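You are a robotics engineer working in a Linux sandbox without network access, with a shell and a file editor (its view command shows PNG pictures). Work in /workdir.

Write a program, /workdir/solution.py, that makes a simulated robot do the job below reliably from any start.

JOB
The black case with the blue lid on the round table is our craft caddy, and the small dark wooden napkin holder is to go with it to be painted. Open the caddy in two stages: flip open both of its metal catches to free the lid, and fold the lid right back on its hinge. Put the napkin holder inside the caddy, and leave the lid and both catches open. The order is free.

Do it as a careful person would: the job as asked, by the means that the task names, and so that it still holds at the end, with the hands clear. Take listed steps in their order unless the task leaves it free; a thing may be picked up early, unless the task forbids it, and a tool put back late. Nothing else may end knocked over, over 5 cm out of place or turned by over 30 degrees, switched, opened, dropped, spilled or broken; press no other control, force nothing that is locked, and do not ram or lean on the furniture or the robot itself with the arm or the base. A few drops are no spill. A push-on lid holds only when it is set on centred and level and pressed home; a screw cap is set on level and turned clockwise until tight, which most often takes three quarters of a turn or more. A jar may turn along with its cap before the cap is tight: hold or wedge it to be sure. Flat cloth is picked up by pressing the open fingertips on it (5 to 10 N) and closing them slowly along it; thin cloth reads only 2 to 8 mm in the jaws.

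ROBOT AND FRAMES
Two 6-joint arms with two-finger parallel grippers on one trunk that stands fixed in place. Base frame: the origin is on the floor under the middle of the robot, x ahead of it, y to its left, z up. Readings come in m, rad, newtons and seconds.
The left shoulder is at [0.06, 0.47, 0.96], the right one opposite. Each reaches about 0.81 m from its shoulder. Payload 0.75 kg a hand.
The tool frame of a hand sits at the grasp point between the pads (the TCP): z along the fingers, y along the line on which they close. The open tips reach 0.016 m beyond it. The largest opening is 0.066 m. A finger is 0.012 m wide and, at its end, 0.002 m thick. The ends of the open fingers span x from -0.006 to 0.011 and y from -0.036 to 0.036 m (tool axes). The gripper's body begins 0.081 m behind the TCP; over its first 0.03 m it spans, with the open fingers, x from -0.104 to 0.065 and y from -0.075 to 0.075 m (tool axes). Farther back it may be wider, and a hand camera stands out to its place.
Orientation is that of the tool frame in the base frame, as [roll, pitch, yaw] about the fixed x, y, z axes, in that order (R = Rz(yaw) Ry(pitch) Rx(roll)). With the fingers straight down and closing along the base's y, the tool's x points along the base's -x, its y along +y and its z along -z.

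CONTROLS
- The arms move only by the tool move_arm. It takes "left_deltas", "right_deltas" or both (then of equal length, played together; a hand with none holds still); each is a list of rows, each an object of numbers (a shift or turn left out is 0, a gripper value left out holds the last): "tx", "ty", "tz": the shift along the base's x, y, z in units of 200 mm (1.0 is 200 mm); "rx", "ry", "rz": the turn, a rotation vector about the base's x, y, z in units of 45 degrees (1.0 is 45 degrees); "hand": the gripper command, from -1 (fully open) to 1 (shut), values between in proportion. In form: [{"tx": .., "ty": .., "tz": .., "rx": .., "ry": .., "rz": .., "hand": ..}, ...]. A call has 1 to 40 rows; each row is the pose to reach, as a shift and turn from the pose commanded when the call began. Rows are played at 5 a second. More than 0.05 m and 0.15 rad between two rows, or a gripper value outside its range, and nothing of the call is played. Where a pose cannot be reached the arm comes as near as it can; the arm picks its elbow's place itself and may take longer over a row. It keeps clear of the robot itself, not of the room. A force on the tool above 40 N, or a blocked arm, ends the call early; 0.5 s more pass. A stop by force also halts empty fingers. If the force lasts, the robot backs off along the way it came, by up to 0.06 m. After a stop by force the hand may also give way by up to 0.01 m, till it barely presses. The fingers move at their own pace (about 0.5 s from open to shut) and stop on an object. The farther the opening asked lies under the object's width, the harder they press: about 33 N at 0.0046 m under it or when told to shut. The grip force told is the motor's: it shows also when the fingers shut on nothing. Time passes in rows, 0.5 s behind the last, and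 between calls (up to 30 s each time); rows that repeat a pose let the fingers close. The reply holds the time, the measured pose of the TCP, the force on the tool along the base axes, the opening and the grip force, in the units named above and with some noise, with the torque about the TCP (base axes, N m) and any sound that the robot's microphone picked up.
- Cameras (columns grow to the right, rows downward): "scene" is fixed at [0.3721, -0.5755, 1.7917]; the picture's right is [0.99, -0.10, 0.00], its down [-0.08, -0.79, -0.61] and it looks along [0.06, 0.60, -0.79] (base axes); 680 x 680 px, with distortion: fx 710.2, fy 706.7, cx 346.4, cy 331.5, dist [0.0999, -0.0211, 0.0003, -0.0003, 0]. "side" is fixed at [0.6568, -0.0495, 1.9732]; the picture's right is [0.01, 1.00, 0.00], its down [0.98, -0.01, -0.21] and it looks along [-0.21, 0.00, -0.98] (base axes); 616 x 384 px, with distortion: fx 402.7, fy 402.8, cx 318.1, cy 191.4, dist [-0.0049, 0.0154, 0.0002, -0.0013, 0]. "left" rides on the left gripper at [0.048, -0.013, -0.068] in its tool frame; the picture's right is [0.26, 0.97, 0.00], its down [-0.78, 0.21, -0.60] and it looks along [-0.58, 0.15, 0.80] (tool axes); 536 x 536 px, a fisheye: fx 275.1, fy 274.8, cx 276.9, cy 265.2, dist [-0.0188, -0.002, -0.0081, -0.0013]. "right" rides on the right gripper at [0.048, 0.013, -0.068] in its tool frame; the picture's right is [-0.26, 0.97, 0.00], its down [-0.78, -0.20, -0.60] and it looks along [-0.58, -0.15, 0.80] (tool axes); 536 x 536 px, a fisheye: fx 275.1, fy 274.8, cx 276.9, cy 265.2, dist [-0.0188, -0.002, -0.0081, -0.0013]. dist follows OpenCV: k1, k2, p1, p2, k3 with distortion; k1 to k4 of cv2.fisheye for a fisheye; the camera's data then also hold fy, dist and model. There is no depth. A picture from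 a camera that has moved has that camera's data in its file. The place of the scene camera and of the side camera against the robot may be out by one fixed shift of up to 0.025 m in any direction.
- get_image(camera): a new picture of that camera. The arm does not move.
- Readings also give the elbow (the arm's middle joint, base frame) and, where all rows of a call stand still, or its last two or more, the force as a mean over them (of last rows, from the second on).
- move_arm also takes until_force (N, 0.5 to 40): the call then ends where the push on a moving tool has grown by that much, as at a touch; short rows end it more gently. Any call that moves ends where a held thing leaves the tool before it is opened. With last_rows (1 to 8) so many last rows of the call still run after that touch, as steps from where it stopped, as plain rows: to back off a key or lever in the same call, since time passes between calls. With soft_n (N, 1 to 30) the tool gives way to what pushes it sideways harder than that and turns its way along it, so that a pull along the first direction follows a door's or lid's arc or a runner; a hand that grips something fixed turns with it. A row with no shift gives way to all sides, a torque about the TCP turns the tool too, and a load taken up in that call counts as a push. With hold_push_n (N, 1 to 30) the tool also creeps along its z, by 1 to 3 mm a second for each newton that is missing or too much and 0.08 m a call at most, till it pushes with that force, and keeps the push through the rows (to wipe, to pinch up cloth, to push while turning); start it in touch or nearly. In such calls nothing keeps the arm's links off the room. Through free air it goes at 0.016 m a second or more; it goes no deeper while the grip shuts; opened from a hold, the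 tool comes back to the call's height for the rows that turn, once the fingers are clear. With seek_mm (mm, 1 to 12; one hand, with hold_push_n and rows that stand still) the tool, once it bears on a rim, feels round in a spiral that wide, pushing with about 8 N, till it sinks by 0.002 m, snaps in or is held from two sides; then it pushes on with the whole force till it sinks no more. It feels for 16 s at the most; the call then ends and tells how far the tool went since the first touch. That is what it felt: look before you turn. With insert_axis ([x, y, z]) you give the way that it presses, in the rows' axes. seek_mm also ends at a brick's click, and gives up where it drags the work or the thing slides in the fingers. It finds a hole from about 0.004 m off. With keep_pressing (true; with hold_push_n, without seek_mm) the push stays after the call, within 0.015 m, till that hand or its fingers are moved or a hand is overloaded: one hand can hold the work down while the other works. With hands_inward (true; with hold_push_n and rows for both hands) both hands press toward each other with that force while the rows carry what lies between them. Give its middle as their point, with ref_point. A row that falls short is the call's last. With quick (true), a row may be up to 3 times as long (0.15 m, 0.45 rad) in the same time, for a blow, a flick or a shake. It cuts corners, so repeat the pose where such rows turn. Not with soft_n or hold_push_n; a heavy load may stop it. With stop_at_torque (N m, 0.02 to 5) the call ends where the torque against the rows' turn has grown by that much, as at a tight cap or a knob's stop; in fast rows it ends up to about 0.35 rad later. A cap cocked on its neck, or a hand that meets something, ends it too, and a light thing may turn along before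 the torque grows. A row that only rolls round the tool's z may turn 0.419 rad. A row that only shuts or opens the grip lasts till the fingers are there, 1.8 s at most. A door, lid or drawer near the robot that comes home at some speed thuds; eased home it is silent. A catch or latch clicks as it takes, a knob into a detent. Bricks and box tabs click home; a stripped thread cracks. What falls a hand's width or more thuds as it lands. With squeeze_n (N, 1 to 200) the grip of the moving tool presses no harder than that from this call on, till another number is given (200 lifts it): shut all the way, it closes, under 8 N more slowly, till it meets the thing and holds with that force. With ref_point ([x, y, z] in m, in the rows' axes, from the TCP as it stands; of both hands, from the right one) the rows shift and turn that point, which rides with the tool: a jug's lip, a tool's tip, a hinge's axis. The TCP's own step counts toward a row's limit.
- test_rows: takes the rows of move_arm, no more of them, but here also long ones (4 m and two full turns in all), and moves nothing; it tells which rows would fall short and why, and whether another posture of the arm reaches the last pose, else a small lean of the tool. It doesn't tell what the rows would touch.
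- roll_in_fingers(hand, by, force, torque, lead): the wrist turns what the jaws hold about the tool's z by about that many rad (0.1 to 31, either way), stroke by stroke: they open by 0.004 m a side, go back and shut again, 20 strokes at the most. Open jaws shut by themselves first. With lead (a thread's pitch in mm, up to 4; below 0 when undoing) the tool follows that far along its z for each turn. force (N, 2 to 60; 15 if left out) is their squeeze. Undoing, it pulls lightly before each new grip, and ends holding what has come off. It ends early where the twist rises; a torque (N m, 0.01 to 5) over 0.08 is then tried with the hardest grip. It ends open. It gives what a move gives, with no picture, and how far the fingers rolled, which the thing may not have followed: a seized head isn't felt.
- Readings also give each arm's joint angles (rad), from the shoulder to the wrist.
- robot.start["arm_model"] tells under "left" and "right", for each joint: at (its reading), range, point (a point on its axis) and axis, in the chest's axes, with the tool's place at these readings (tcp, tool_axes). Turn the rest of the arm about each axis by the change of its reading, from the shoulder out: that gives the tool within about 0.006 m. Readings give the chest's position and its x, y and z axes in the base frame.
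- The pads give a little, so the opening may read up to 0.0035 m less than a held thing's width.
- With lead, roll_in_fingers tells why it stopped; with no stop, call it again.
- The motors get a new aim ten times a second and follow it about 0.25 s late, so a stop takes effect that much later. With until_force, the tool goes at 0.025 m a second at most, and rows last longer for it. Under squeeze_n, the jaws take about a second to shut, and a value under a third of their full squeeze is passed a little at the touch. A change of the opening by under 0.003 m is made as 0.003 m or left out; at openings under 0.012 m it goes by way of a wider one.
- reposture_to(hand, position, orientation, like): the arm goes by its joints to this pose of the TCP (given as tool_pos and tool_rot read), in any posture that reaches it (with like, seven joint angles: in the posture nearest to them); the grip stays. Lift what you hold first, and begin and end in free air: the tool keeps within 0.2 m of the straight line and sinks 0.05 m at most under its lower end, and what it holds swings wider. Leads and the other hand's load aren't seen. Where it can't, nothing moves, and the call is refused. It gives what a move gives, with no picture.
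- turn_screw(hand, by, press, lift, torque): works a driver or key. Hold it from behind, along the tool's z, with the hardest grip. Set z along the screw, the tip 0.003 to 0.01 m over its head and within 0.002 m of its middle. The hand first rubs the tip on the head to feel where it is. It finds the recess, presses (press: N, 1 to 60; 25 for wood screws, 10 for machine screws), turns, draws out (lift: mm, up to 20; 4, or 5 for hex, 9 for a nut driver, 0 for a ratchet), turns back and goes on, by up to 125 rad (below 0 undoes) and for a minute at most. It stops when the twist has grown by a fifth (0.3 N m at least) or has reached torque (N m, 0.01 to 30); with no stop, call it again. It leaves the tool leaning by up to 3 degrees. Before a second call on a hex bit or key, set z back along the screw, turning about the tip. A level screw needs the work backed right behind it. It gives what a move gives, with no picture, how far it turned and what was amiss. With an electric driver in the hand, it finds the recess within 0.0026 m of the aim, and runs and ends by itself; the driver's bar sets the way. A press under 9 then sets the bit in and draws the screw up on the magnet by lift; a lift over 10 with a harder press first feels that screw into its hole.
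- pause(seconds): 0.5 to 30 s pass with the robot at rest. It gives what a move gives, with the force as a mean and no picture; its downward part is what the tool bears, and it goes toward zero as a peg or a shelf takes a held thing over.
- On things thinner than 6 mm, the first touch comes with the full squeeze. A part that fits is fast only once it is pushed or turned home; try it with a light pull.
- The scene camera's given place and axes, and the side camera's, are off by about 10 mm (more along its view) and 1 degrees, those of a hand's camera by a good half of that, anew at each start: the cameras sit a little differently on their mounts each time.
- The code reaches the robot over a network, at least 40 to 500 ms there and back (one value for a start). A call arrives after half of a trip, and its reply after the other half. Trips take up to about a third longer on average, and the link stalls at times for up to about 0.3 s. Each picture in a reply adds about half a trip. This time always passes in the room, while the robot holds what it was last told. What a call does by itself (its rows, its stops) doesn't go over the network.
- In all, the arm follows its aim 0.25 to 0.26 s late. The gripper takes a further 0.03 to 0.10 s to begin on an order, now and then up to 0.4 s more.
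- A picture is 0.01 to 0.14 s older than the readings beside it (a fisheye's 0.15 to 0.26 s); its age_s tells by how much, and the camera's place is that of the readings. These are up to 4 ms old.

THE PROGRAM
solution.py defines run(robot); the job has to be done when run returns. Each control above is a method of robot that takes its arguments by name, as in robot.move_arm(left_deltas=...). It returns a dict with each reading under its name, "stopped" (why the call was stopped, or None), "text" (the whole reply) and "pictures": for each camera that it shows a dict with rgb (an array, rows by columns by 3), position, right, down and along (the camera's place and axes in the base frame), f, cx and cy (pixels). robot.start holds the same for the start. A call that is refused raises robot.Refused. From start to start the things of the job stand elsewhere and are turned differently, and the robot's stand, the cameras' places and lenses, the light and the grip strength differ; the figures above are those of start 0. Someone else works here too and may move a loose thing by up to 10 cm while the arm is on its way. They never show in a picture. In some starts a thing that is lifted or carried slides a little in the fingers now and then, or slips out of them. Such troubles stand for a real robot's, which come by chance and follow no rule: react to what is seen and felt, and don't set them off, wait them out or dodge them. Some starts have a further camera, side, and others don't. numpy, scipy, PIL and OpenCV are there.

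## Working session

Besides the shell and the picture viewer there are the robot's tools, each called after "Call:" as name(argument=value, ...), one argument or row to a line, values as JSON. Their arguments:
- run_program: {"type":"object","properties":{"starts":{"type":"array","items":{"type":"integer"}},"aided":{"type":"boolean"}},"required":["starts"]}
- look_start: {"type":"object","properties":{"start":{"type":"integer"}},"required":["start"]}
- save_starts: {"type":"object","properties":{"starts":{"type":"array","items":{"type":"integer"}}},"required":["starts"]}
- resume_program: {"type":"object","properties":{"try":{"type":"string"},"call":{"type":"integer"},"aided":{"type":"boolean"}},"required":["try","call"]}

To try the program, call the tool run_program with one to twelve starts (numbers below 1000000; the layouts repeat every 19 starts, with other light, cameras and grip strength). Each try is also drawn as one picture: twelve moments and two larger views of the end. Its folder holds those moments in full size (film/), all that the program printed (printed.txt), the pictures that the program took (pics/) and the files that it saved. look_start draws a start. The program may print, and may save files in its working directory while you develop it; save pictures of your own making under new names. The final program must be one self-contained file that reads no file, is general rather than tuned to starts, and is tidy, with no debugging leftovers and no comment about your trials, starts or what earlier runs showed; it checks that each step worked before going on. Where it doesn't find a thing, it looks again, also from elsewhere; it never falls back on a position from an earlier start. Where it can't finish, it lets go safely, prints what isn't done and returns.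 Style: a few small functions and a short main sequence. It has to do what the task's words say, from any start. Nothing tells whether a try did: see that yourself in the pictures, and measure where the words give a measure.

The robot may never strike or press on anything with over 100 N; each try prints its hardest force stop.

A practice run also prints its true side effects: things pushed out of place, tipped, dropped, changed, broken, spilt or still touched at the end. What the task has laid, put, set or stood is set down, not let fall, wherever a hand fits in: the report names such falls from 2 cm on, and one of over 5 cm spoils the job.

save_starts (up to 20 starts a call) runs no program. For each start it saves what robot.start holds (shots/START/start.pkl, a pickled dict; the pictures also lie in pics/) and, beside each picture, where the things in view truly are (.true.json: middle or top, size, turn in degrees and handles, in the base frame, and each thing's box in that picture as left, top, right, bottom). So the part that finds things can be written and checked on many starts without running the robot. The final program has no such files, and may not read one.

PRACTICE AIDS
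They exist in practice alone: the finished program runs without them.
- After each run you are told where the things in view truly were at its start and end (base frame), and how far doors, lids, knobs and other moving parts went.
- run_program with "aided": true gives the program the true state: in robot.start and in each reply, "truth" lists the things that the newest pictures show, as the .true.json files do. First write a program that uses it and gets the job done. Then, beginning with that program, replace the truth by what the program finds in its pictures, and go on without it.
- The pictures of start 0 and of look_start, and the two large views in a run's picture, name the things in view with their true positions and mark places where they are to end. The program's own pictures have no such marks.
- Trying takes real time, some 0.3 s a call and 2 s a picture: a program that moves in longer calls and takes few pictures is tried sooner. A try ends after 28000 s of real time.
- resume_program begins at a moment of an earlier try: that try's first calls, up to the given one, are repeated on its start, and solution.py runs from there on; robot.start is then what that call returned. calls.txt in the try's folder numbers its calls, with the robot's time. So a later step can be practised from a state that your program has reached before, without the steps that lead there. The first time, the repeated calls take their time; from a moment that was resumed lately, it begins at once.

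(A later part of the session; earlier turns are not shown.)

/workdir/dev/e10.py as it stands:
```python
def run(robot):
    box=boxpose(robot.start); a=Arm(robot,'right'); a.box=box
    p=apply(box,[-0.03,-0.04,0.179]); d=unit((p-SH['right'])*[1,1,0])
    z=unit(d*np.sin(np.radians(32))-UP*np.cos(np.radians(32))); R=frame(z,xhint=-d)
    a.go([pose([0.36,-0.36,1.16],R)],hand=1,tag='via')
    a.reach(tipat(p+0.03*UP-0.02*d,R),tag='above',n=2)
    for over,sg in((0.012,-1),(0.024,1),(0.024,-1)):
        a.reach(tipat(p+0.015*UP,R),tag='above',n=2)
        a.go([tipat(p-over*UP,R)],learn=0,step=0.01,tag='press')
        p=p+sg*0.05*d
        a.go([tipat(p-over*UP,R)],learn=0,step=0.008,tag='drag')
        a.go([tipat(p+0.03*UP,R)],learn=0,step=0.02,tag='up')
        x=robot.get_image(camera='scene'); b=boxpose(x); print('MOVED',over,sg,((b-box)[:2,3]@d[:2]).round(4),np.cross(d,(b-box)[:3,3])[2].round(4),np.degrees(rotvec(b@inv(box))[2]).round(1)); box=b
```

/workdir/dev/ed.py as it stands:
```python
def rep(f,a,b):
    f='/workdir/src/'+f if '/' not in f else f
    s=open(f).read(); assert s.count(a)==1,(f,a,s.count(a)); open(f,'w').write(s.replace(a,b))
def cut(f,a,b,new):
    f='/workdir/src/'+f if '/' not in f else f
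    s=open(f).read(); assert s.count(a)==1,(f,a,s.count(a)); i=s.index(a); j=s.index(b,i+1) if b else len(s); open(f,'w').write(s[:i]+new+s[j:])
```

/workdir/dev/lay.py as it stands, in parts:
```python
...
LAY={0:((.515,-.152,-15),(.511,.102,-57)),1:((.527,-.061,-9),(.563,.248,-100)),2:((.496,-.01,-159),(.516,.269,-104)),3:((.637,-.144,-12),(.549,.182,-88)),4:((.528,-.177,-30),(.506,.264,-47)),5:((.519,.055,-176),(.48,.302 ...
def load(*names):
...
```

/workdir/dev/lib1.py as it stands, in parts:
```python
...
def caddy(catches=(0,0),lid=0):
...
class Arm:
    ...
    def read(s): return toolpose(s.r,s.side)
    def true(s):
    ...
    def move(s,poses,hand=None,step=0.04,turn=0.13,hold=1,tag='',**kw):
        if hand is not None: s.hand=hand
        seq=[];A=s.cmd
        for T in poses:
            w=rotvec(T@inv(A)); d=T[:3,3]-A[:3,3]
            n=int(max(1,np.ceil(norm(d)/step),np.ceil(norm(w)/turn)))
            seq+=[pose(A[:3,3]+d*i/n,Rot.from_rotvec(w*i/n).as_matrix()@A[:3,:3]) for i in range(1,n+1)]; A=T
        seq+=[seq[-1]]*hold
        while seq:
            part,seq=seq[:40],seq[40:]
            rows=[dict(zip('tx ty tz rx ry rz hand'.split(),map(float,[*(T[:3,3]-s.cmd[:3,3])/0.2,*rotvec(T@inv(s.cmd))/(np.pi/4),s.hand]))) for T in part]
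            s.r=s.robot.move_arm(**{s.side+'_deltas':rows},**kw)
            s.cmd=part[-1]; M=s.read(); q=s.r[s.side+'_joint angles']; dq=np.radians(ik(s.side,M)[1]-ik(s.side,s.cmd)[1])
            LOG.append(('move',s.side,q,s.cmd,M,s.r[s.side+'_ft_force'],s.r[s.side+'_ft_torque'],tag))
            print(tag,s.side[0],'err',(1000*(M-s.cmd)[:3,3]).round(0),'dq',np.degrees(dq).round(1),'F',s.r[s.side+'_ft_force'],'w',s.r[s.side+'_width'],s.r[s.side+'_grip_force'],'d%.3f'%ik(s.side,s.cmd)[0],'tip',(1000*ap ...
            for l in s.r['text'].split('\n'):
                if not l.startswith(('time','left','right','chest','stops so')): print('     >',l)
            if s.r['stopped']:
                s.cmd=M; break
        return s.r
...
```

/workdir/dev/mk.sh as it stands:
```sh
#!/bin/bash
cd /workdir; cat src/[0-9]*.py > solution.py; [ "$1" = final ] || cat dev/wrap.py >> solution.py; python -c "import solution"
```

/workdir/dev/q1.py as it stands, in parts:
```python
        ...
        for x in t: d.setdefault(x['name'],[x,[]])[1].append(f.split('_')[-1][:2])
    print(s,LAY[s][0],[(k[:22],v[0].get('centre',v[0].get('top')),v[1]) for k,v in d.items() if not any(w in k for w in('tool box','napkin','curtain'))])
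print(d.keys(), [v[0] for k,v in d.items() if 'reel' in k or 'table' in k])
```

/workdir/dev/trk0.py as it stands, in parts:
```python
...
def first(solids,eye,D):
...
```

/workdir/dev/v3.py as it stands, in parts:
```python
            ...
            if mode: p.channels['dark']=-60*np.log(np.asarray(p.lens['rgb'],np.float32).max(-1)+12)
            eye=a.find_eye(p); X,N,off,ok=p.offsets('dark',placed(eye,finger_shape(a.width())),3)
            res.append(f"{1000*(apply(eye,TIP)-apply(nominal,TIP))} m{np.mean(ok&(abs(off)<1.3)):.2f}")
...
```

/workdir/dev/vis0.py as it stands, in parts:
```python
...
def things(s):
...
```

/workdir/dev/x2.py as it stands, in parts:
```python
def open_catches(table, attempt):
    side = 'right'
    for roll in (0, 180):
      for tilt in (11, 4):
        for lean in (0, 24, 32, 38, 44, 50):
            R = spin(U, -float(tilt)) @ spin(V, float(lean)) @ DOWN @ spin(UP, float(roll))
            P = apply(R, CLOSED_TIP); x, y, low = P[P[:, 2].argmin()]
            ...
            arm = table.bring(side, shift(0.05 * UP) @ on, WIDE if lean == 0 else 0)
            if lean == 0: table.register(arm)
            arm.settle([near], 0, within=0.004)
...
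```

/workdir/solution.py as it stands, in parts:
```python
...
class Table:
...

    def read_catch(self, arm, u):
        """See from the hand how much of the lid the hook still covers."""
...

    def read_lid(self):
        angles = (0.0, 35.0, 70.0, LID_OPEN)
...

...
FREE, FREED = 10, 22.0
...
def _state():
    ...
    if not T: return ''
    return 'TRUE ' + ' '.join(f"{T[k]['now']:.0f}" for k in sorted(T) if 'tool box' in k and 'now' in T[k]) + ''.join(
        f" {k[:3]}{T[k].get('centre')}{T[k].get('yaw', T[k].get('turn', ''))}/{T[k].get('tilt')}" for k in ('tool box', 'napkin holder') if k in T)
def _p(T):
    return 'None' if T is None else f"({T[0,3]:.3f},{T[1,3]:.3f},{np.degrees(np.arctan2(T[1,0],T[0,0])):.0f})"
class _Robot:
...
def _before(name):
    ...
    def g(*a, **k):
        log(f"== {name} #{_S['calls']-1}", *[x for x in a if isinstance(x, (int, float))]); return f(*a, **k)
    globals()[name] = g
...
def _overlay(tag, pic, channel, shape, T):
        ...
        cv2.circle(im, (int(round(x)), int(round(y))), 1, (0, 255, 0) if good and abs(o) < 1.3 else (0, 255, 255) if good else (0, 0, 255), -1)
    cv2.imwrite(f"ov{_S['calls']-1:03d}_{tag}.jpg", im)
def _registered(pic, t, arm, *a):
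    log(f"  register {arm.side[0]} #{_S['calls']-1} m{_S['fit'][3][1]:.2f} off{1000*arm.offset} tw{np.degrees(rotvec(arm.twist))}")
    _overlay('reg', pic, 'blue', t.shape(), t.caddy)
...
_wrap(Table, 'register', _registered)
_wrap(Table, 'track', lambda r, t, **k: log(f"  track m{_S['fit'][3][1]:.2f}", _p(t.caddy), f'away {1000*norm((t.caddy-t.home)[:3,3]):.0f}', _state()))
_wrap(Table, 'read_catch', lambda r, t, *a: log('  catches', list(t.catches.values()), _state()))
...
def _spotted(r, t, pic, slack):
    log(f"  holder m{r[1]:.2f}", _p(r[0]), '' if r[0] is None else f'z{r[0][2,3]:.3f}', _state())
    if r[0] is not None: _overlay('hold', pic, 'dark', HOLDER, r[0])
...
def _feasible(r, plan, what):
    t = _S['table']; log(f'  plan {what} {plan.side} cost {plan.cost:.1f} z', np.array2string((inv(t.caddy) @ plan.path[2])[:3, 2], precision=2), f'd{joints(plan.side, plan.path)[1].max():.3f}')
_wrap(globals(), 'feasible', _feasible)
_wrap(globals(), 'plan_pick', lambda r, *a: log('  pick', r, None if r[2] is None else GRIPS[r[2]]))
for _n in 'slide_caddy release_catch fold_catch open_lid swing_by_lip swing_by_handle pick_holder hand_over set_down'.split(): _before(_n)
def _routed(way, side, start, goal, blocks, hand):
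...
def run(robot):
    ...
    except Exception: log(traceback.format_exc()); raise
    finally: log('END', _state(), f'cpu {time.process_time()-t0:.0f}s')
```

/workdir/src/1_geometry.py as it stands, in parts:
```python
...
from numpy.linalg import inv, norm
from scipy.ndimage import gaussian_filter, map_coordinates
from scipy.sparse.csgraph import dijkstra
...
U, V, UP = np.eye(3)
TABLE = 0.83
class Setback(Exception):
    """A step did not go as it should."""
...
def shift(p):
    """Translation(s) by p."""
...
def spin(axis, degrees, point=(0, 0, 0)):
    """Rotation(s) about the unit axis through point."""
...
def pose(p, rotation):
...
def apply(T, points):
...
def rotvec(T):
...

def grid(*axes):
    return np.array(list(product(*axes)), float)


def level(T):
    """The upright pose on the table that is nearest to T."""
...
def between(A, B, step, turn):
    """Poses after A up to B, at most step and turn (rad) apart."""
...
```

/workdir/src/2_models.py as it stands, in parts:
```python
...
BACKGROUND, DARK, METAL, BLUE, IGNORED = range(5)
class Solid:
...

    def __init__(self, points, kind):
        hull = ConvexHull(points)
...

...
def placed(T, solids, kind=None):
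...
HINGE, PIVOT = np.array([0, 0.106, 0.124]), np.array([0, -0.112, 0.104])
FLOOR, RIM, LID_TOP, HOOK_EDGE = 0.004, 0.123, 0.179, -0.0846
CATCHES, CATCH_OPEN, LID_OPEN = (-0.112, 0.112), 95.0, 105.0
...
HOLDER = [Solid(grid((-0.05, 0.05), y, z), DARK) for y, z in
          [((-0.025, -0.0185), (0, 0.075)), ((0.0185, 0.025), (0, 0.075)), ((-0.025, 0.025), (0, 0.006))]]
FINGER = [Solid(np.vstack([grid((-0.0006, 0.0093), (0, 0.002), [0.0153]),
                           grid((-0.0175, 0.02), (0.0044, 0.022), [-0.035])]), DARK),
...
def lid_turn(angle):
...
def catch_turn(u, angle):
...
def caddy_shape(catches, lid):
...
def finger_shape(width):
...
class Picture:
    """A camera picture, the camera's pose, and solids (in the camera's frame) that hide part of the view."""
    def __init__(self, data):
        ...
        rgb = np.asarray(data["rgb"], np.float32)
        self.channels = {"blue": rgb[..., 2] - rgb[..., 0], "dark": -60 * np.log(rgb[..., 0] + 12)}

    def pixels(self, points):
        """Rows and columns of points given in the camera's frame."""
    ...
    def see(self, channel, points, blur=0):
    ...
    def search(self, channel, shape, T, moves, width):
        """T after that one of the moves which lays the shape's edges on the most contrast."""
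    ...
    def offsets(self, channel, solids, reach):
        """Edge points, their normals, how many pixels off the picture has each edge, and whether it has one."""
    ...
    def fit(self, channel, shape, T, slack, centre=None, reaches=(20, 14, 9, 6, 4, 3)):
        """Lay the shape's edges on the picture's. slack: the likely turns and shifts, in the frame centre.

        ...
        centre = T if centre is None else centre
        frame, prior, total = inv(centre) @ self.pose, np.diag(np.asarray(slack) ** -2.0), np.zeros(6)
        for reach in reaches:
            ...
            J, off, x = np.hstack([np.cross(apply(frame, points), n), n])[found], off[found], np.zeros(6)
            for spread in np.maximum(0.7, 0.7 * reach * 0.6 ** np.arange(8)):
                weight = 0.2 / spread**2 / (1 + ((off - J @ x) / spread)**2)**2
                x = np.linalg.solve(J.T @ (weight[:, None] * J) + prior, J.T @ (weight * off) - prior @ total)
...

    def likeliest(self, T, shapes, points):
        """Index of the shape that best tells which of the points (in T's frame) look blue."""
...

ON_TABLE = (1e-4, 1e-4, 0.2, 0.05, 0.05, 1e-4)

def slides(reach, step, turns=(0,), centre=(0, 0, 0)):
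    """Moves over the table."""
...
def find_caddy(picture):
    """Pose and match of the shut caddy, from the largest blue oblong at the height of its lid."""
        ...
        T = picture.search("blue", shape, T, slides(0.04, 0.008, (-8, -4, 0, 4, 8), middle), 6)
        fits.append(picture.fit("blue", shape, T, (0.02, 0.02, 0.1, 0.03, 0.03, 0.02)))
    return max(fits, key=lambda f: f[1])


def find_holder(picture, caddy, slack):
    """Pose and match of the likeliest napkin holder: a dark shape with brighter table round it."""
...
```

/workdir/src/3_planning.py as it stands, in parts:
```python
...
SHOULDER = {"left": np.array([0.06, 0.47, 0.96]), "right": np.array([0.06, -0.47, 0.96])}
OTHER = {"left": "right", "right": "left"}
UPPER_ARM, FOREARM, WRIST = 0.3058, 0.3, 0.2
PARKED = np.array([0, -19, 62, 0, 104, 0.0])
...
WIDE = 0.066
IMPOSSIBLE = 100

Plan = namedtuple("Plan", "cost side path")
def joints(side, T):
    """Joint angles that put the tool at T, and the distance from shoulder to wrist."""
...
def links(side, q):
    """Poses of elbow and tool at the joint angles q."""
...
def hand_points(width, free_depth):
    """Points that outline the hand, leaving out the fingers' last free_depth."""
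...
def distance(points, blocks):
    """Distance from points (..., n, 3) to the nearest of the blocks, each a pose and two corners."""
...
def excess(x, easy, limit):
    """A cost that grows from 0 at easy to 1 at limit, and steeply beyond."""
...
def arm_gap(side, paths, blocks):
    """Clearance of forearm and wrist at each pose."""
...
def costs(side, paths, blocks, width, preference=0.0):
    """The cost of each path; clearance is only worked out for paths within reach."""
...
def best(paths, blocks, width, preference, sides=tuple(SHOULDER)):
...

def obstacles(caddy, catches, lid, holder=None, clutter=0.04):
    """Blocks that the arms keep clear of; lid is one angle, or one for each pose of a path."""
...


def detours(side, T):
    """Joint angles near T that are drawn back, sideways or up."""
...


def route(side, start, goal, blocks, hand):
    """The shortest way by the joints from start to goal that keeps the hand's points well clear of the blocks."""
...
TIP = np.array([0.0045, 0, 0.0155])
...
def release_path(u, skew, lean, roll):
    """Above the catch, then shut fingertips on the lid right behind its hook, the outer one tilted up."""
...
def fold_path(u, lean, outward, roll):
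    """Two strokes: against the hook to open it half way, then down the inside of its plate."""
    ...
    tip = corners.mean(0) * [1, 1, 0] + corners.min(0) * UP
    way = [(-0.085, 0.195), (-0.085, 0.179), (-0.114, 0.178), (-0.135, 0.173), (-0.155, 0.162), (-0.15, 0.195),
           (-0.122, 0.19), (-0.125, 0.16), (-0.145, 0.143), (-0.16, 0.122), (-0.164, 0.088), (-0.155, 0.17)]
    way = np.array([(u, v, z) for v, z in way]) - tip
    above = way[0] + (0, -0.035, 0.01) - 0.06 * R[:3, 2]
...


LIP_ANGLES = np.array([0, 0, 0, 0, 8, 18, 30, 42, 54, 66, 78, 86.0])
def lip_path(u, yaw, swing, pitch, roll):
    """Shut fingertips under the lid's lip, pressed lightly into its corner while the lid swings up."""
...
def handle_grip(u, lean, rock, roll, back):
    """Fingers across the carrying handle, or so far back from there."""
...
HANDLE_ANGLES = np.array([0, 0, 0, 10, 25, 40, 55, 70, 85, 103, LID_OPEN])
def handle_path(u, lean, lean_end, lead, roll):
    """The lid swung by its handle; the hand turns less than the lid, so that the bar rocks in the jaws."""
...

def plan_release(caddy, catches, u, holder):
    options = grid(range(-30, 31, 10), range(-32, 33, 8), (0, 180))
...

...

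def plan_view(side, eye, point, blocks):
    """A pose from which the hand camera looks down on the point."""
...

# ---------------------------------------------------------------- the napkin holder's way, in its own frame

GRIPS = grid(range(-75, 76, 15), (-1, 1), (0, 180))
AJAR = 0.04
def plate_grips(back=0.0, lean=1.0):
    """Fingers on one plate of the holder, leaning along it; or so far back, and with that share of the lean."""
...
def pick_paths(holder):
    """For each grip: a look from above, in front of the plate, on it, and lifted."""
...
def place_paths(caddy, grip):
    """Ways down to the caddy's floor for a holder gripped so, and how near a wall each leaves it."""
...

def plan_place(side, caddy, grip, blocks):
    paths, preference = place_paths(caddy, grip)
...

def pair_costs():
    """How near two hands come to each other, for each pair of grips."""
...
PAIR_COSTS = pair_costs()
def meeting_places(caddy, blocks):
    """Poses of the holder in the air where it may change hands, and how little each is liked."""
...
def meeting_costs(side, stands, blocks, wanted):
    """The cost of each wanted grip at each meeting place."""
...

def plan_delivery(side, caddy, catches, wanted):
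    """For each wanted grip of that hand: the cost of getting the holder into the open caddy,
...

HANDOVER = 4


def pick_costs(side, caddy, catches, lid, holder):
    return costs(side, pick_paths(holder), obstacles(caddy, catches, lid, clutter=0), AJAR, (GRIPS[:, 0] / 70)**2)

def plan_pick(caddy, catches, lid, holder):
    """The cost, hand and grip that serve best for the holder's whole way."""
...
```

View /workdir/view/a.png

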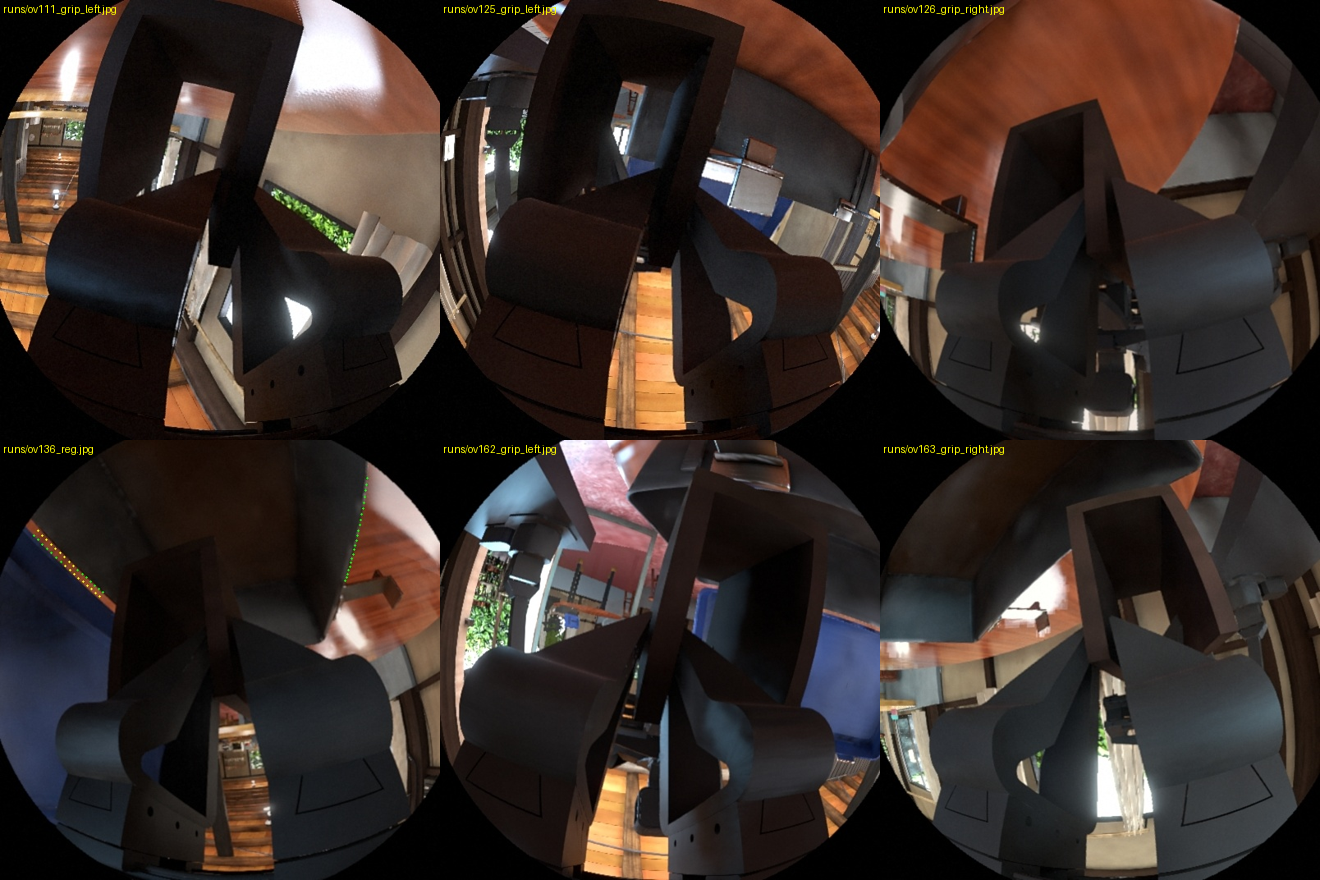

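```bash
cd /workdir && cp -r src src_020 && cd dev && cat > ch.py <<'E'
from ed import *
# geometry
rep('1_geometry.py','from scipy.ndimage import gaussian_filter, map_coordinates','from scipy.ndimage import gaussian_filter, label, map_coordinates')
rep('1_geometry.py','def grid(*axes):','''def spread(*deviations):
    return np.diag(np.square(deviations))


def apart(A, B):
    """Distance and angle between two poses."""
    return np.array([norm((A - B)[:3, 3]), np.degrees(norm(rotvec(A @ inv(B))))])


def grid(*axes):''')
s=open('/workdir/src/1_geometry.py').read().rstrip()+'\n'; open('/workdir/src/1_geometry.py','w').write(s)
# models
f='2_models.py'
rep(f,'np.log(rgb[..., 0] + 12)','np.log(rgb.max(-1) + 12)')
rep(f,'slack: the likely turns and shifts, in the frame centre.','slack: covariance of its turn and shift, in the frame centre.')
rep(f,'np.diag(np.asarray(slack) ** -2.0)','inv(slack)')
rep(f,'''for spread in np.maximum(0.7, 0.7 * reach * 0.6 ** np.arange(8)):
                weight = 0.2 / spread**2 / (1 + ((off - J @ x) / spread)**2)**2''','''for scale in np.maximum(0.7, 0.7 * reach * 0.6 ** np.arange(8)):
                weight = 0.2 / scale**2 / (1 + ((off - J @ x) / scale)**2)**2''')
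rep(f,'ON_TABLE = (1e-4, 1e-4, 0.2, 0.05, 0.05, 1e-4)','''ON_TABLE = spread(1e-4, 1e-4, 0.2, 0.05, 0.05, 1e-4)
SEEN_FROM_HAND = spread(0.04, 0.04, 0.2, 0.03, 0.03, 0.01)''')
rep(f,'T, (0.02, 0.02, 0.1, 0.03, 0.03, 0.02))','T, spread(0.02, 0.02, 0.1, 0.03, 0.03, 0.02))')
rep(f,'FLOOR, RIM, LID_TOP','FREE, FREED = 10.0, 22.0\nFLOOR, RIM, LID_TOP')
rep(f,'FINGER = [','HOLDER_BOUNDS = (-0.05, -0.025, 0), (0.05, 0.025, 0.075)\nFINGER = [')
open('/workdir/src/'+f,'a').write('''

def find_nearby(picture, shape, T, slack, heights=(0,)):
    """Pose and match of a dark shape that is expected near T."""
    moves = shift(np.outer(heights, UP))[:, None] @ slides(0.028, 0.004, (-10, -5, 0, 5, 10), T[:3, 3])
    return picture.fit("dark", shape, picture.search("dark", shape, T, moves.reshape(-1, 4, 4), 6), slack, reaches=(12, 8, 6, 4, 3))


def find_clutter(picture):
    """Middles of small blue things, such as reels, that stand about on the table."""
    cells = grid(np.linspace(0.36, 0.8, 89), np.arange(-0.66, 0.5, 0.005), [TABLE + 0.02]).reshape(89, -1, 3)
    labels, count = label(picture.see("blue", cells) > 15)
    blobs = [cells[labels == k + 1] for k in range(count)]
    return [blob.mean(0) for blob in blobs if 8 < len(blob) < 120]
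''')
# planning
f='3_planning.py'
rep(f,'IMPOSSIBLE = 100\n','IMPOSSIBLE, HANDOVER = 100, 4\n')
rep(f,'HANDOVER = 4\n\n\n','')
cut(f,'def obstacles(','def detours(','''class Scene:
    """Where the things stand. For planning, caddy and lid may hold one value for each pose of a path."""

    def __init__(self):
        self.caddy = self.holder = None
        self.catches, self.lid, self.clutter = dict.fromkeys(CATCHES, 0.0), 0.0, []

    def but(self, **changes):
        other = copy.copy(self)
        vars(other).update(changes)
        return other

    def but_catch(self, u):
        return self.but(catches={k: a for k, a in self.catches.items() if k != u})

    def shape(self):
        return caddy_shape(self.catches, self.lid)

    def loose_blocks(self):
        holder = [] if self.holder is None else [(self.holder, *HOLDER_BOUNDS)]
        return holder + [(shift(p), (-0.02, -0.02, -0.02), (0.02, 0.02, 0.025)) for p in self.clutter]

    def blocks(self, height=0.04):
        """What the arms keep clear of: the table up to that height, the trunk, the wall and the things."""
        blocks = self.loose_blocks() + [(np.eye(4), *corners) for corners in [
            ((-9, -9, -9), (9, 9, TABLE + (0.2 if self.caddy is None else height))),
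            ((-9, -9, -9), (0.21, 9, 0.9)), ((0.2, 0.62, -9), (9, 9, 9))]]
        if self.caddy is not None:
            top = self.caddy @ lid_turn(self.lid)
            blocks += [(top, (-0.2, -0.102, 0.124), (0.2, 0.104, LID_TOP)), (top, (-0.08, -0.01, LID_TOP), (0.08, 0.01, 0.195))]
            blocks += [(self.caddy, (a, c, 0), (b, d, RIM)) for a, b, c, d in
                       [(-0.2, 0.2, -0.104, -0.095), (-0.2, 0.2, 0.095, 0.106), (-0.2, -0.191, -0.1, 0.1), (0.191, 0.2, -0.1, 0.1)]]
            blocks += [(self.caddy @ catch_turn(u, a), (-0.016, -0.13, 0.1), (0.016, HOOK_EDGE, 0.184)) for u, a in self.catches.items()]
        return blocks


''')
cut(f,'    way = [(-0.085, 0.195)','    way = np.array(','''    way = [(-0.091, 0.197), (-0.091, 0.183), (-0.112, 0.175), (-0.135, 0.172), (-0.155, 0.162), (-0.15, 0.195),
           (-0.122, 0.195), (-0.124, 0.175), (-0.126, 0.16), (-0.145, 0.143), (-0.16, 0.122), (-0.164, 0.088), (-0.155, 0.17)]
''')
cut(f,'def plan_release(','def plan_view(','''def plan_release(scene, u):
    options = grid(range(-30, 31, 10), range(-32, 33, 8), (0, 180))
    paths = scene.caddy @ np.array([release_path(u, *o) for o in options])
    camera_under = np.maximum(-paths[:, 0, 2, 0], 0)
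    return best(paths, scene.but_catch(u).blocks(), 0.02, ((options[:, :2] / (20, 35))**2).sum(1) + 3 * camera_under)


def plan_fold(scene, u):
    options = grid(range(-54, 55, 6), (-6, 0, 8, 16, 24), (0, 90, 180, 270))
    paths = scene.caddy @ np.array([fold_path(u, *o) for o in options])
    return best(paths, scene.but_catch(u).blocks(), 0, ((options[:, :2] / (50, 30))**2).sum(1) + options[:, 2] % 180 / 180)


def plan_lip(scene, sides):
    options = grid((-0.014, 0, 0.014), range(-40, 41, 10), (-30, 0, 30), (8, 16), (0, 90, 180, 270))
    paths = scene.caddy @ np.array([lip_path(*o) for o in options])
    blocks = scene.but(lid=np.where(LIP_ANGLES > 50, LID_OPEN, LIP_ANGLES)).blocks()
    return best(paths, blocks, 0, ((options[:, :4] / (0.02, 35, 50, 14))**2).sum(1), sides)


def plan_handle(scene, sides):
    options = grid((-0.035, 0, 0.035), range(-48, 49, 8), range(-48, 49, 8), (0, 12), (0, 180))
    u, lean, lean_end, lead = options[:, :4].T
    sensible = (np.abs(lean - lean_end) <= 24) & (u * lean >= 0)
    preference = (u / 0.06)**2 + (lean / 60)**2 + ((lean - lean_end) / 40)**2 + (lead / 25)**2
    paths = scene.caddy @ np.array([handle_path(*o) for o in options[sensible]])
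    return best(paths, scene.but(lid=HANDLE_ANGLES).blocks(), 0.03, preference[sensible], sides)


def plan_slide(scene, target):
    """Down on the handle, across to where the caddy is to stand, and up again."""
    options = grid((-0.04, 0, 0.04), range(-48, 49, 8), range(-24, 25, 8), (0, 180))
    grips = np.array([handle_grip(*o, np.array([0.085, 0.04, 0, 0, 0.06])) for o in options])
    stands = np.array([scene.caddy] * 3 + [target] * 2)
    return best(stands @ grips, scene.but(caddy=stands).blocks(), 0.03, ((options[:, :3] / (0.06, 60, 20))**2).sum(1))


def crowding(scene, target):
    """The cost of the caddy coming near the robot's trunk or other things on its way to the target."""
    way = np.array(between(scene.caddy, target, 0.03, 0.1))
    rim = apply(way, [p for p in grid(np.linspace(-0.2, 0.2, 21), np.linspace(-0.104, 0.104, 11), [0.02])]).reshape(-1, 3)
    return excess(rim[:, 0].min(), 0.27, 0.22) + 3 * excess(np.min(distance(rim, scene.loose_blocks())), 0.07, 0.015)


''')
rep(f,'''    rim = apply(way, [p for p in grid(np.linspace(-0.2, 0.2, 21), np.linspace(-0.104, 0.104, 11), [0.02])]).reshape(-1, 3)
    return excess(rim[:, 0].min(), 0.27, 0.22) + 3 * excess(np.min(distance(rim, scene.loose_blocks())), 0.07, 0.015)''',
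'''    swept = apply(way, grid(np.linspace(-0.197, 0.197, 21), np.linspace(-0.1, 0.1, 11), [0.02])).reshape(-1, 3)
    return excess(swept[:, 0].min(), 0.27, 0.22) + 3 * excess(np.min(distance(swept, scene.loose_blocks())), 0.07, 0.015)''')
cut(f,'def plan_place(','def pair_costs(','''def plan_place(scene, side, grip):
    paths, preference = place_paths(scene.caddy, grip)
    return best(paths, scene.blocks(0), 0.03, preference, [side])


''')
cut(f,'def plan_delivery(',None,'''def plan_delivery(scene, side, wanted):
    """For each wanted grip of that hand: the cost of getting the holder into the open caddy,
    and the other hand's grip and the meeting place if it has to change hands."""
    scene = scene.but(lid=LID_OPEN, holder=None)

    def placing(hand, which):
        return np.array([plan_place(scene, hand, g).cost if w else IMPOSSIBLE for g, w in zip(plate_grips(), which)])

    plans = [(cost, None, None) for cost in placing(side, wanted)]
    if min(p[0] for p in plans) > HANDOVER:
        taking, blocks = placing(OTHER[side], PAIR_COSTS[wanted].min(0) < IMPOSSIBLE), scene.blocks(0)
        stands, dislike = meeting_places(scene.caddy, blocks)
        give = meeting_costs(side, stands, blocks, wanted) + dislike + HANDOVER
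        take = meeting_costs(OTHER[side], stands, blocks, taking < IMPOSSIBLE) + taking[:, None]
        for i in np.flatnonzero(wanted):
            total = give[i] + take + PAIR_COSTS[i, :, None]
            j, k = np.unravel_index(total.argmin(), total.shape)
            plans[i] = min(plans[i], (total[j, k], j, stands[k]), key=lambda p: p[0])
    return plans


def pick_costs(scene, side):
    return costs(side, pick_paths(scene.holder), scene.but(holder=None).blocks(0), AJAR, (GRIPS[:, 0] / 70)**2)


def plan_pick(scene, sides):
    """The cost, hand and grip that serve best for the holder's whole way."""
    plans = [(IMPOSSIBLE, None, None)]
    for side in sides:
        cost = pick_costs(scene, side)
        if cost.min() < IMPOSSIBLE:
            cost += [p[0] for p in plan_delivery(scene, side, cost < IMPOSSIBLE)]
            plans.append((cost.min(), side, cost.argmin()))
    return min(plans, key=lambda p: p[0])
''')
E
python ch.py
cat > ../src/4_arm.py <<'E'


# ---------------------------------------------------------------- an arm

EMPTY, PLATE = 0.0015, 0.012


def sag(q):
    """How far the soft joints come to rest from their aim: by weight, and by friction when they were turning forward."""
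    lift, forearm = np.radians([q[1], q[1] + q[2]])
    out = UPPER_ARM * np.sin(lift) + FOREARM * np.sin(forearm)
    return np.array([[0, 2.3 * out - 0.45, 1.1 * np.sin(forearm)**2, 0, -0.45, 0], [-0.25, -0.6 - out, -0.6, -0.15, -0.1, -0.15]])


def difference(A, B):
    """The turn, and the shift of the fingertips, that lead from tool pose B to A."""
    return np.r_[rotvec(A @ inv(B)), apply(A, TIP) - apply(B, TIP)]


def in_reach(side, T):
    """T, leaned about the fingertips toward the shoulder if the arm is too short for it."""
    wrist = apply(T, -WRIST * UP) - SHOULDER[side]
    over = norm(wrist) - 0.598
    if over <= 0:
        return T
    axis = np.cross(T[:3, 2], wrist / norm(wrist))
    return spin(axis / norm(axis), min(12, np.degrees(over / WRIST / norm(axis))), apply(T, TIP)) @ T


class Arm:
    """Moves the true hand. That lies off the readings by the errors of the joints' zeros, and by a small offset."""

    def __init__(self, robot, side):
        self.robot, self.side, self.reply = robot, side, robot.start
        self.aim, self.aim_known = self.reading(), False
        self.opening, self.load, self.grip_index = WIDE, None, None
        self.zeros, self.doubt, self.offset = np.zeros(6), spread(1, 1, 1, 2, 2, 2), np.zeros(3)
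        self.way, self.extra_sag = np.zeros(6), np.zeros((2, 6))
        self.eye, self.eye_match = None, -1
        self.find_eye(Picture(robot.start["pictures"][side]))

    def reading(self):
        return pose(self.reply[self.side + "_tool_pos"], Rotation.from_euler("xyz", self.reply[self.side + "_tool_rot"]))

    def angles(self):
        return joints(self.side, self.reading())[0] + self.zeros

    def tool(self):
        return shift(self.offset) @ links(self.side, self.angles())[1]

    def width(self):
        return self.reply[self.side + "_width"]

    def above(self, T):
        return difference(self.tool(), T)[5]

    def find_eye(self, picture):
        """Find the tool's pose in the frame of its camera, from where that sees the open fingers."""
        fingers = finger_shape(self.width())
        moves = shift(grid(*[np.arange(-0.012, 0.013, 0.0015)] * 2, np.arange(-0.024, 0.025, 0.002)) @ picture.pose[:3, :3].T)
        tool = picture.search("dark", fingers, self.reading(), moves, 4)
        tool, match = picture.fit("dark", fingers, tool, spread(*[0.005] * 3, *[0.01] * 3), picture.pose, (8, 5, 3, 3))
        if match > self.eye_match:
            self.eye, self.eye_match = inv(picture.pose) @ tool, match

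    def picture(self):
        reply = self.robot.get_image(camera=self.side)
        picture = Picture(reply["pictures"][self.side])
        if self.width() > 0.06 and self.eye_match < 0.8:
            self.find_eye(picture)
        picture.pose = self.tool() @ inv(self.eye)
        carried = [] if self.load is None else placed(self.load, HOLDER)
        picture.cover = placed(self.eye, finger_shape(self.width()) + carried, IGNORED)
        return picture

    def leverage(self):
        """How the tool turns and shifts with a degree of each joint."""
        here, *turned = links(self.side, self.angles() + np.eye(7, 6, -1))[1]
        return np.column_stack([difference(T, here) for T in turned])

    def slack(self):
        """Covariance of the tool's pose."""
        return self.leverage() @ self.doubt @ self.leverage().T + spread(*[0.008] * 3, *[0.005] * 3)

    def correct(self, tool, slack):
        """Take note that the tool was seen at this pose: a step of a Kalman filter for the zeros."""
        J = self.leverage()
        gain = self.doubt @ J.T @ inv(slack)
        self.zeros = self.zeros + gain @ difference(tool, shift(-self.offset) @ self.tool())
        self.doubt = self.doubt - gain @ J @ self.doubt
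        self.offset = self.offset + difference(tool, self.tool())[3:]

    def play(self, aims, openings):
        """Send the aims as they are; returns why the robot stopped, if it did."""
        for i in range(0, len(aims), 40):
            rows = [dict(zip(("tx", "ty", "tz", "rx", "ry", "rz", "hand"), map(float, [
                *(T - self.aim)[:3, 3] / 0.2, *rotvec(T @ inv(self.aim)) / (np.pi / 4), 1 - 2 * opening / WIDE])))
                for T, opening in zip(aims[i:i + 40], openings[i:i + 40])]
            self.reply = self.robot.move_arm(**{self.side + "_deltas": rows})
            self.aim, self.opening = aims[i + len(rows) - 1], openings[i + len(rows) - 1]
            if self.reply["stopped"]:
                self.aim, self.aim_known = self.reading(), False
                break
        if self.load is not None and self.width() < EMPTY:
            self.load = None
            raise Setback("the napkin holder slipped out of the fingers")
        return self.reply["stopped"]

    def angles_for(self, T):
        return joints(self.side, in_reach(self.side, shift(-self.offset) @ T))[0]

    def aims_for(self, goals):
        """Aims that bring the soft arm through the goals."""
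        aims, before = [self.aim], self.angles()
        for q in map(self.angles_for, goals):
            self.way, before = np.clip(self.way + (q - before) / 0.1, -1, 1), q
            weight, friction = sag(q) + self.extra_sag
            aim = q - self.zeros - weight - self.way * friction
            aim[2] = max(aim[2], 9)
            aims += between(aims[-1], links(self.side, aim)[1], 0.048, 0.145)
        return aims[1:] + aims[-1:]

    def move(self, path, opening=None, step=0.03):
        """Follow the path. Joint friction can trip the force stop, so go on as long as there is progress."""
        goals = [T for A, B in zip([self.tool(), *path], path) for T in between(A, B, step, 0.12)]
        opening, left = self.opening if opening is None else opening, np.inf
        while self.play(aims := self.aims_for(goals), [opening] * len(aims)):
            goals = goals[np.argmin([norm(difference(T, self.tool()) * np.repeat([0.15, 1], 3)) for T in goals]):]
            if len(goals) >= left:
                raise Setback(f"the {self.side} arm is blocked")
            left = len(goals)

    def settle(self, path, opening=None, step=0.03, within=0.002):
        """Follow the path through free air, and learn how the joints sag till the hand rests on its end."""
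        for _ in range(5):
            self.move(path, opening, step)
            error = np.clip(self.angles() - self.angles_for(path[-1]), -1.5, 1.5)
            self.extra_sag = np.clip(self.extra_sag + 0.4 * np.array([error, error * self.way]), -1.5, 1.5)
            if norm(difference(self.tool(), path[-1])[3:]) < within:
                return
            path = path[-1:]

    def travel(self, goal, blocks, opening=None):
        """Go to the goal by a way that is clear of the blocks."""
        hand = hand_points(max(self.opening, opening or 0), 0)
        if self.load is not None:
            hand = np.vstack([hand, *(s.points for s in placed(self.load, HOLDER))])
        way = route(self.side, self.tool(), goal, blocks, hand)
        if not self.aim_known or opening not in (None, self.opening):
            self.move(way[:4], step=0.042)
            way = way[4:]
        if not self.aim_known:
            self.renew_aim()
        self.settle(way, opening, 0.042, 0.008)

    def renew_aim(self):
        """Rows count from the robot's last aim, which isn't told at the start or after a stop: set it outright."""
        self.reply = self.robot.reposture_to(hand=self.side, position=self.aim[:3, 3].tolist(),
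                                             orientation=Rotation.from_matrix(self.aim[:3, :3]).as_euler("xyz").tolist(),
                                             like=list(self.reply[self.side + "_joint angles"]))
        self.aim_known = not self.reply["stopped"]

    def press(self, T, force):
        """Come down on T till the soft arm presses there with about that force."""
        depth = max(force * norm((T[:3, 3] - SHOULDER[self.side])[:2])**2 / 240, 0.005)
        for _ in range(4):
            goal = shift((min(self.above(T), 0.005) - depth) * UP) @ T
            self.move([goal], step=0.01)
            if self.above(goal) > 0.7 * depth:
                return

    def grip(self, opening, rows=1):
        """Work the fingers while the arm holds still."""
        openings = [*np.linspace(self.opening, opening, rows + 1)[1:], opening, opening]
        if self.play([self.aim] * len(openings), openings):
            self.play([self.aim] * 3, [opening] * 3)
E
cat > ../src/5_job.py <<'E'


# ---------------------------------------------------------------- what is known of the table

class Table(Scene):
    """The things on the table as they were last seen, and the arms that work on them."""

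    def __init__(self, robot):
        super().__init__()
        self.robot = robot
        self.arms = {side: Arm(robot, side) for side in SHOULDER}
        self.cameras, self.home, self.touched = {}, None, False

    def carrier(self):
        return next((arm for arm in self.arms.values() if arm.load is not None), None)

    def free_sides(self):
        return [side for side, arm in self.arms.items() if arm.load is None]

    def park(self, side):
        arm, goal = self.arms[side], links(side, PARKED)[1]
        if apart(arm.tool(), goal)[0] > 0.05:
            arm.travel(goal, self.blocks(), WIDE if arm.load is None else None)

    def bring(self, side, goal, opening=None, height=0.04):
        """Get the other arm out of the way and bring this one to the goal."""
        self.park(OTHER[side])
        self.arms[side].travel(goal, self.blocks(height), opening)
        return self.arms[side]

    def overlook(self, point):
        """Bring the empty hand that does it most easily to where it looks down on the point."""
        plans = [plan_view(side, self.arms[side].eye, point, self.blocks()) for side in self.free_sides()]
        plan = min(plans, key=lambda p: p.cost)
        return self.bring(plan.side, plan.path[0], WIDE)

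    def fixed_picture(self, name):
        picture = Picture(self.robot.get_image(camera=name)["pictures"][name])
        picture.pose = self.cameras.get(name, picture.pose)
        return picture

    def views(self, points=()):
        """Pictures of the table, each with how far off a thing may seem in it: from fixed cameras, then from the hands."""
        for name in self.cameras:
            yield self.fixed_picture(name), ON_TABLE
        for point in points:
            yield self.overlook(point).picture(), SEEN_FROM_HAND

    def survey(self):
        """Find the caddy, and set the fixed cameras right by it and by a hand's view of it."""
        pictures = {name: self.fixed_picture(name) for name in sorted(set(self.robot.start["pictures"]) - set(SHOULDER))}
        seen = {name: T for name in pictures for T, match in [find_caddy(pictures[name])] if match > 0.5}
        self.caddy = level(next(iter(seen.values())) if seen else self.look_round())
        arm = self.overlook(apply(self.caddy, LID_TOP * UP))
        self.register(arm, 0.056, spread(0, 0, 0.015, 0.03, 0.03, 0))
        error = arm.offset * [1, 1, 0]
        arm.offset = arm.offset - error
        self.caddy = self.home = shift(-error) @ self.caddy
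        self.cameras = {name: self.caddy @ inv(T) @ pictures[name].pose for name, T in seen.items() if apart(T, self.caddy)[1] < 15}
        self.clutter = [p for side in SHOULDER for p in find_clutter(Picture(self.robot.start["pictures"][side]))
                        if (np.abs(apply(inv(self.caddy), p)) > (0.22, 0.125, 1)).any()]

    def look_round(self):
        for y in (-0.2, 0.1):
            T, match = find_caddy(self.overlook(np.array([0.55, y, TABLE + LID_TOP])).picture())
            if match > 0.4:
                return T
        raise Setback("the caddy is not to be seen")

    def register(self, arm, reach=0.016, caddy_slack=0):
        """Learn from the hand's view of the caddy where the hand truly is. Returns the picture."""
        picture = arm.picture()
        tool, slack = arm.tool(), arm.slack() + caddy_slack
        T = picture.search("blue", self.shape(), self.caddy, slides(reach, 0.008), 8)
        T, match = picture.fit("blue", self.shape(), T, slack, shift(apply(tool, TIP)))
        if match < 0.3:
            raise Setback("the hand doesn't see the caddy where it should be")
        arm.correct(self.caddy @ inv(T) @ tool, slack)
        picture.pose = self.caddy @ inv(T) @ picture.pose
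        return picture

    def spot_caddy(self, picture, slack):
        """Where the picture shows the caddy, or None."""
        fits = [picture.fit("blue", self.shape(), self.caddy, slack, reaches=(12, 8, 5, 4, 3))]
        T = picture.search("blue", self.shape(), self.caddy, slides(0.152, 0.008, (-12, -6, 0, 6, 12), self.caddy[:3, 3]), 5)
        fits += [picture.fit("blue", self.shape(), T, slack, reaches=(12, 8, 5, 4, 3))]
        T, match = max(fits, key=lambda f: f[1])
        return level(T) if match > 0.45 else None

    def track(self):
        """See where the caddy stands now. A move that isn't the robot's own gives it a new home."""
        for picture, slack in self.views([apply(self.caddy, RIM * UP)]):
            T = self.spot_caddy(picture, slack)
            if T is not None:
                if not self.touched and apart(T, self.caddy)[0] > 0.02:
                    self.home = T @ inv(self.caddy) @ self.home
                self.caddy, self.touched = T, False
                return
        raise Setback("the caddy is not to be seen")

    def approach(self, plan, what):
        """Bring the hand to the start of the plan, and make sure from there of where the caddy is."""
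        if plan.cost >= IMPOSSIBLE:
            raise Setback(f"{what} is out of reach")
        empty = self.arms[plan.side].load is None
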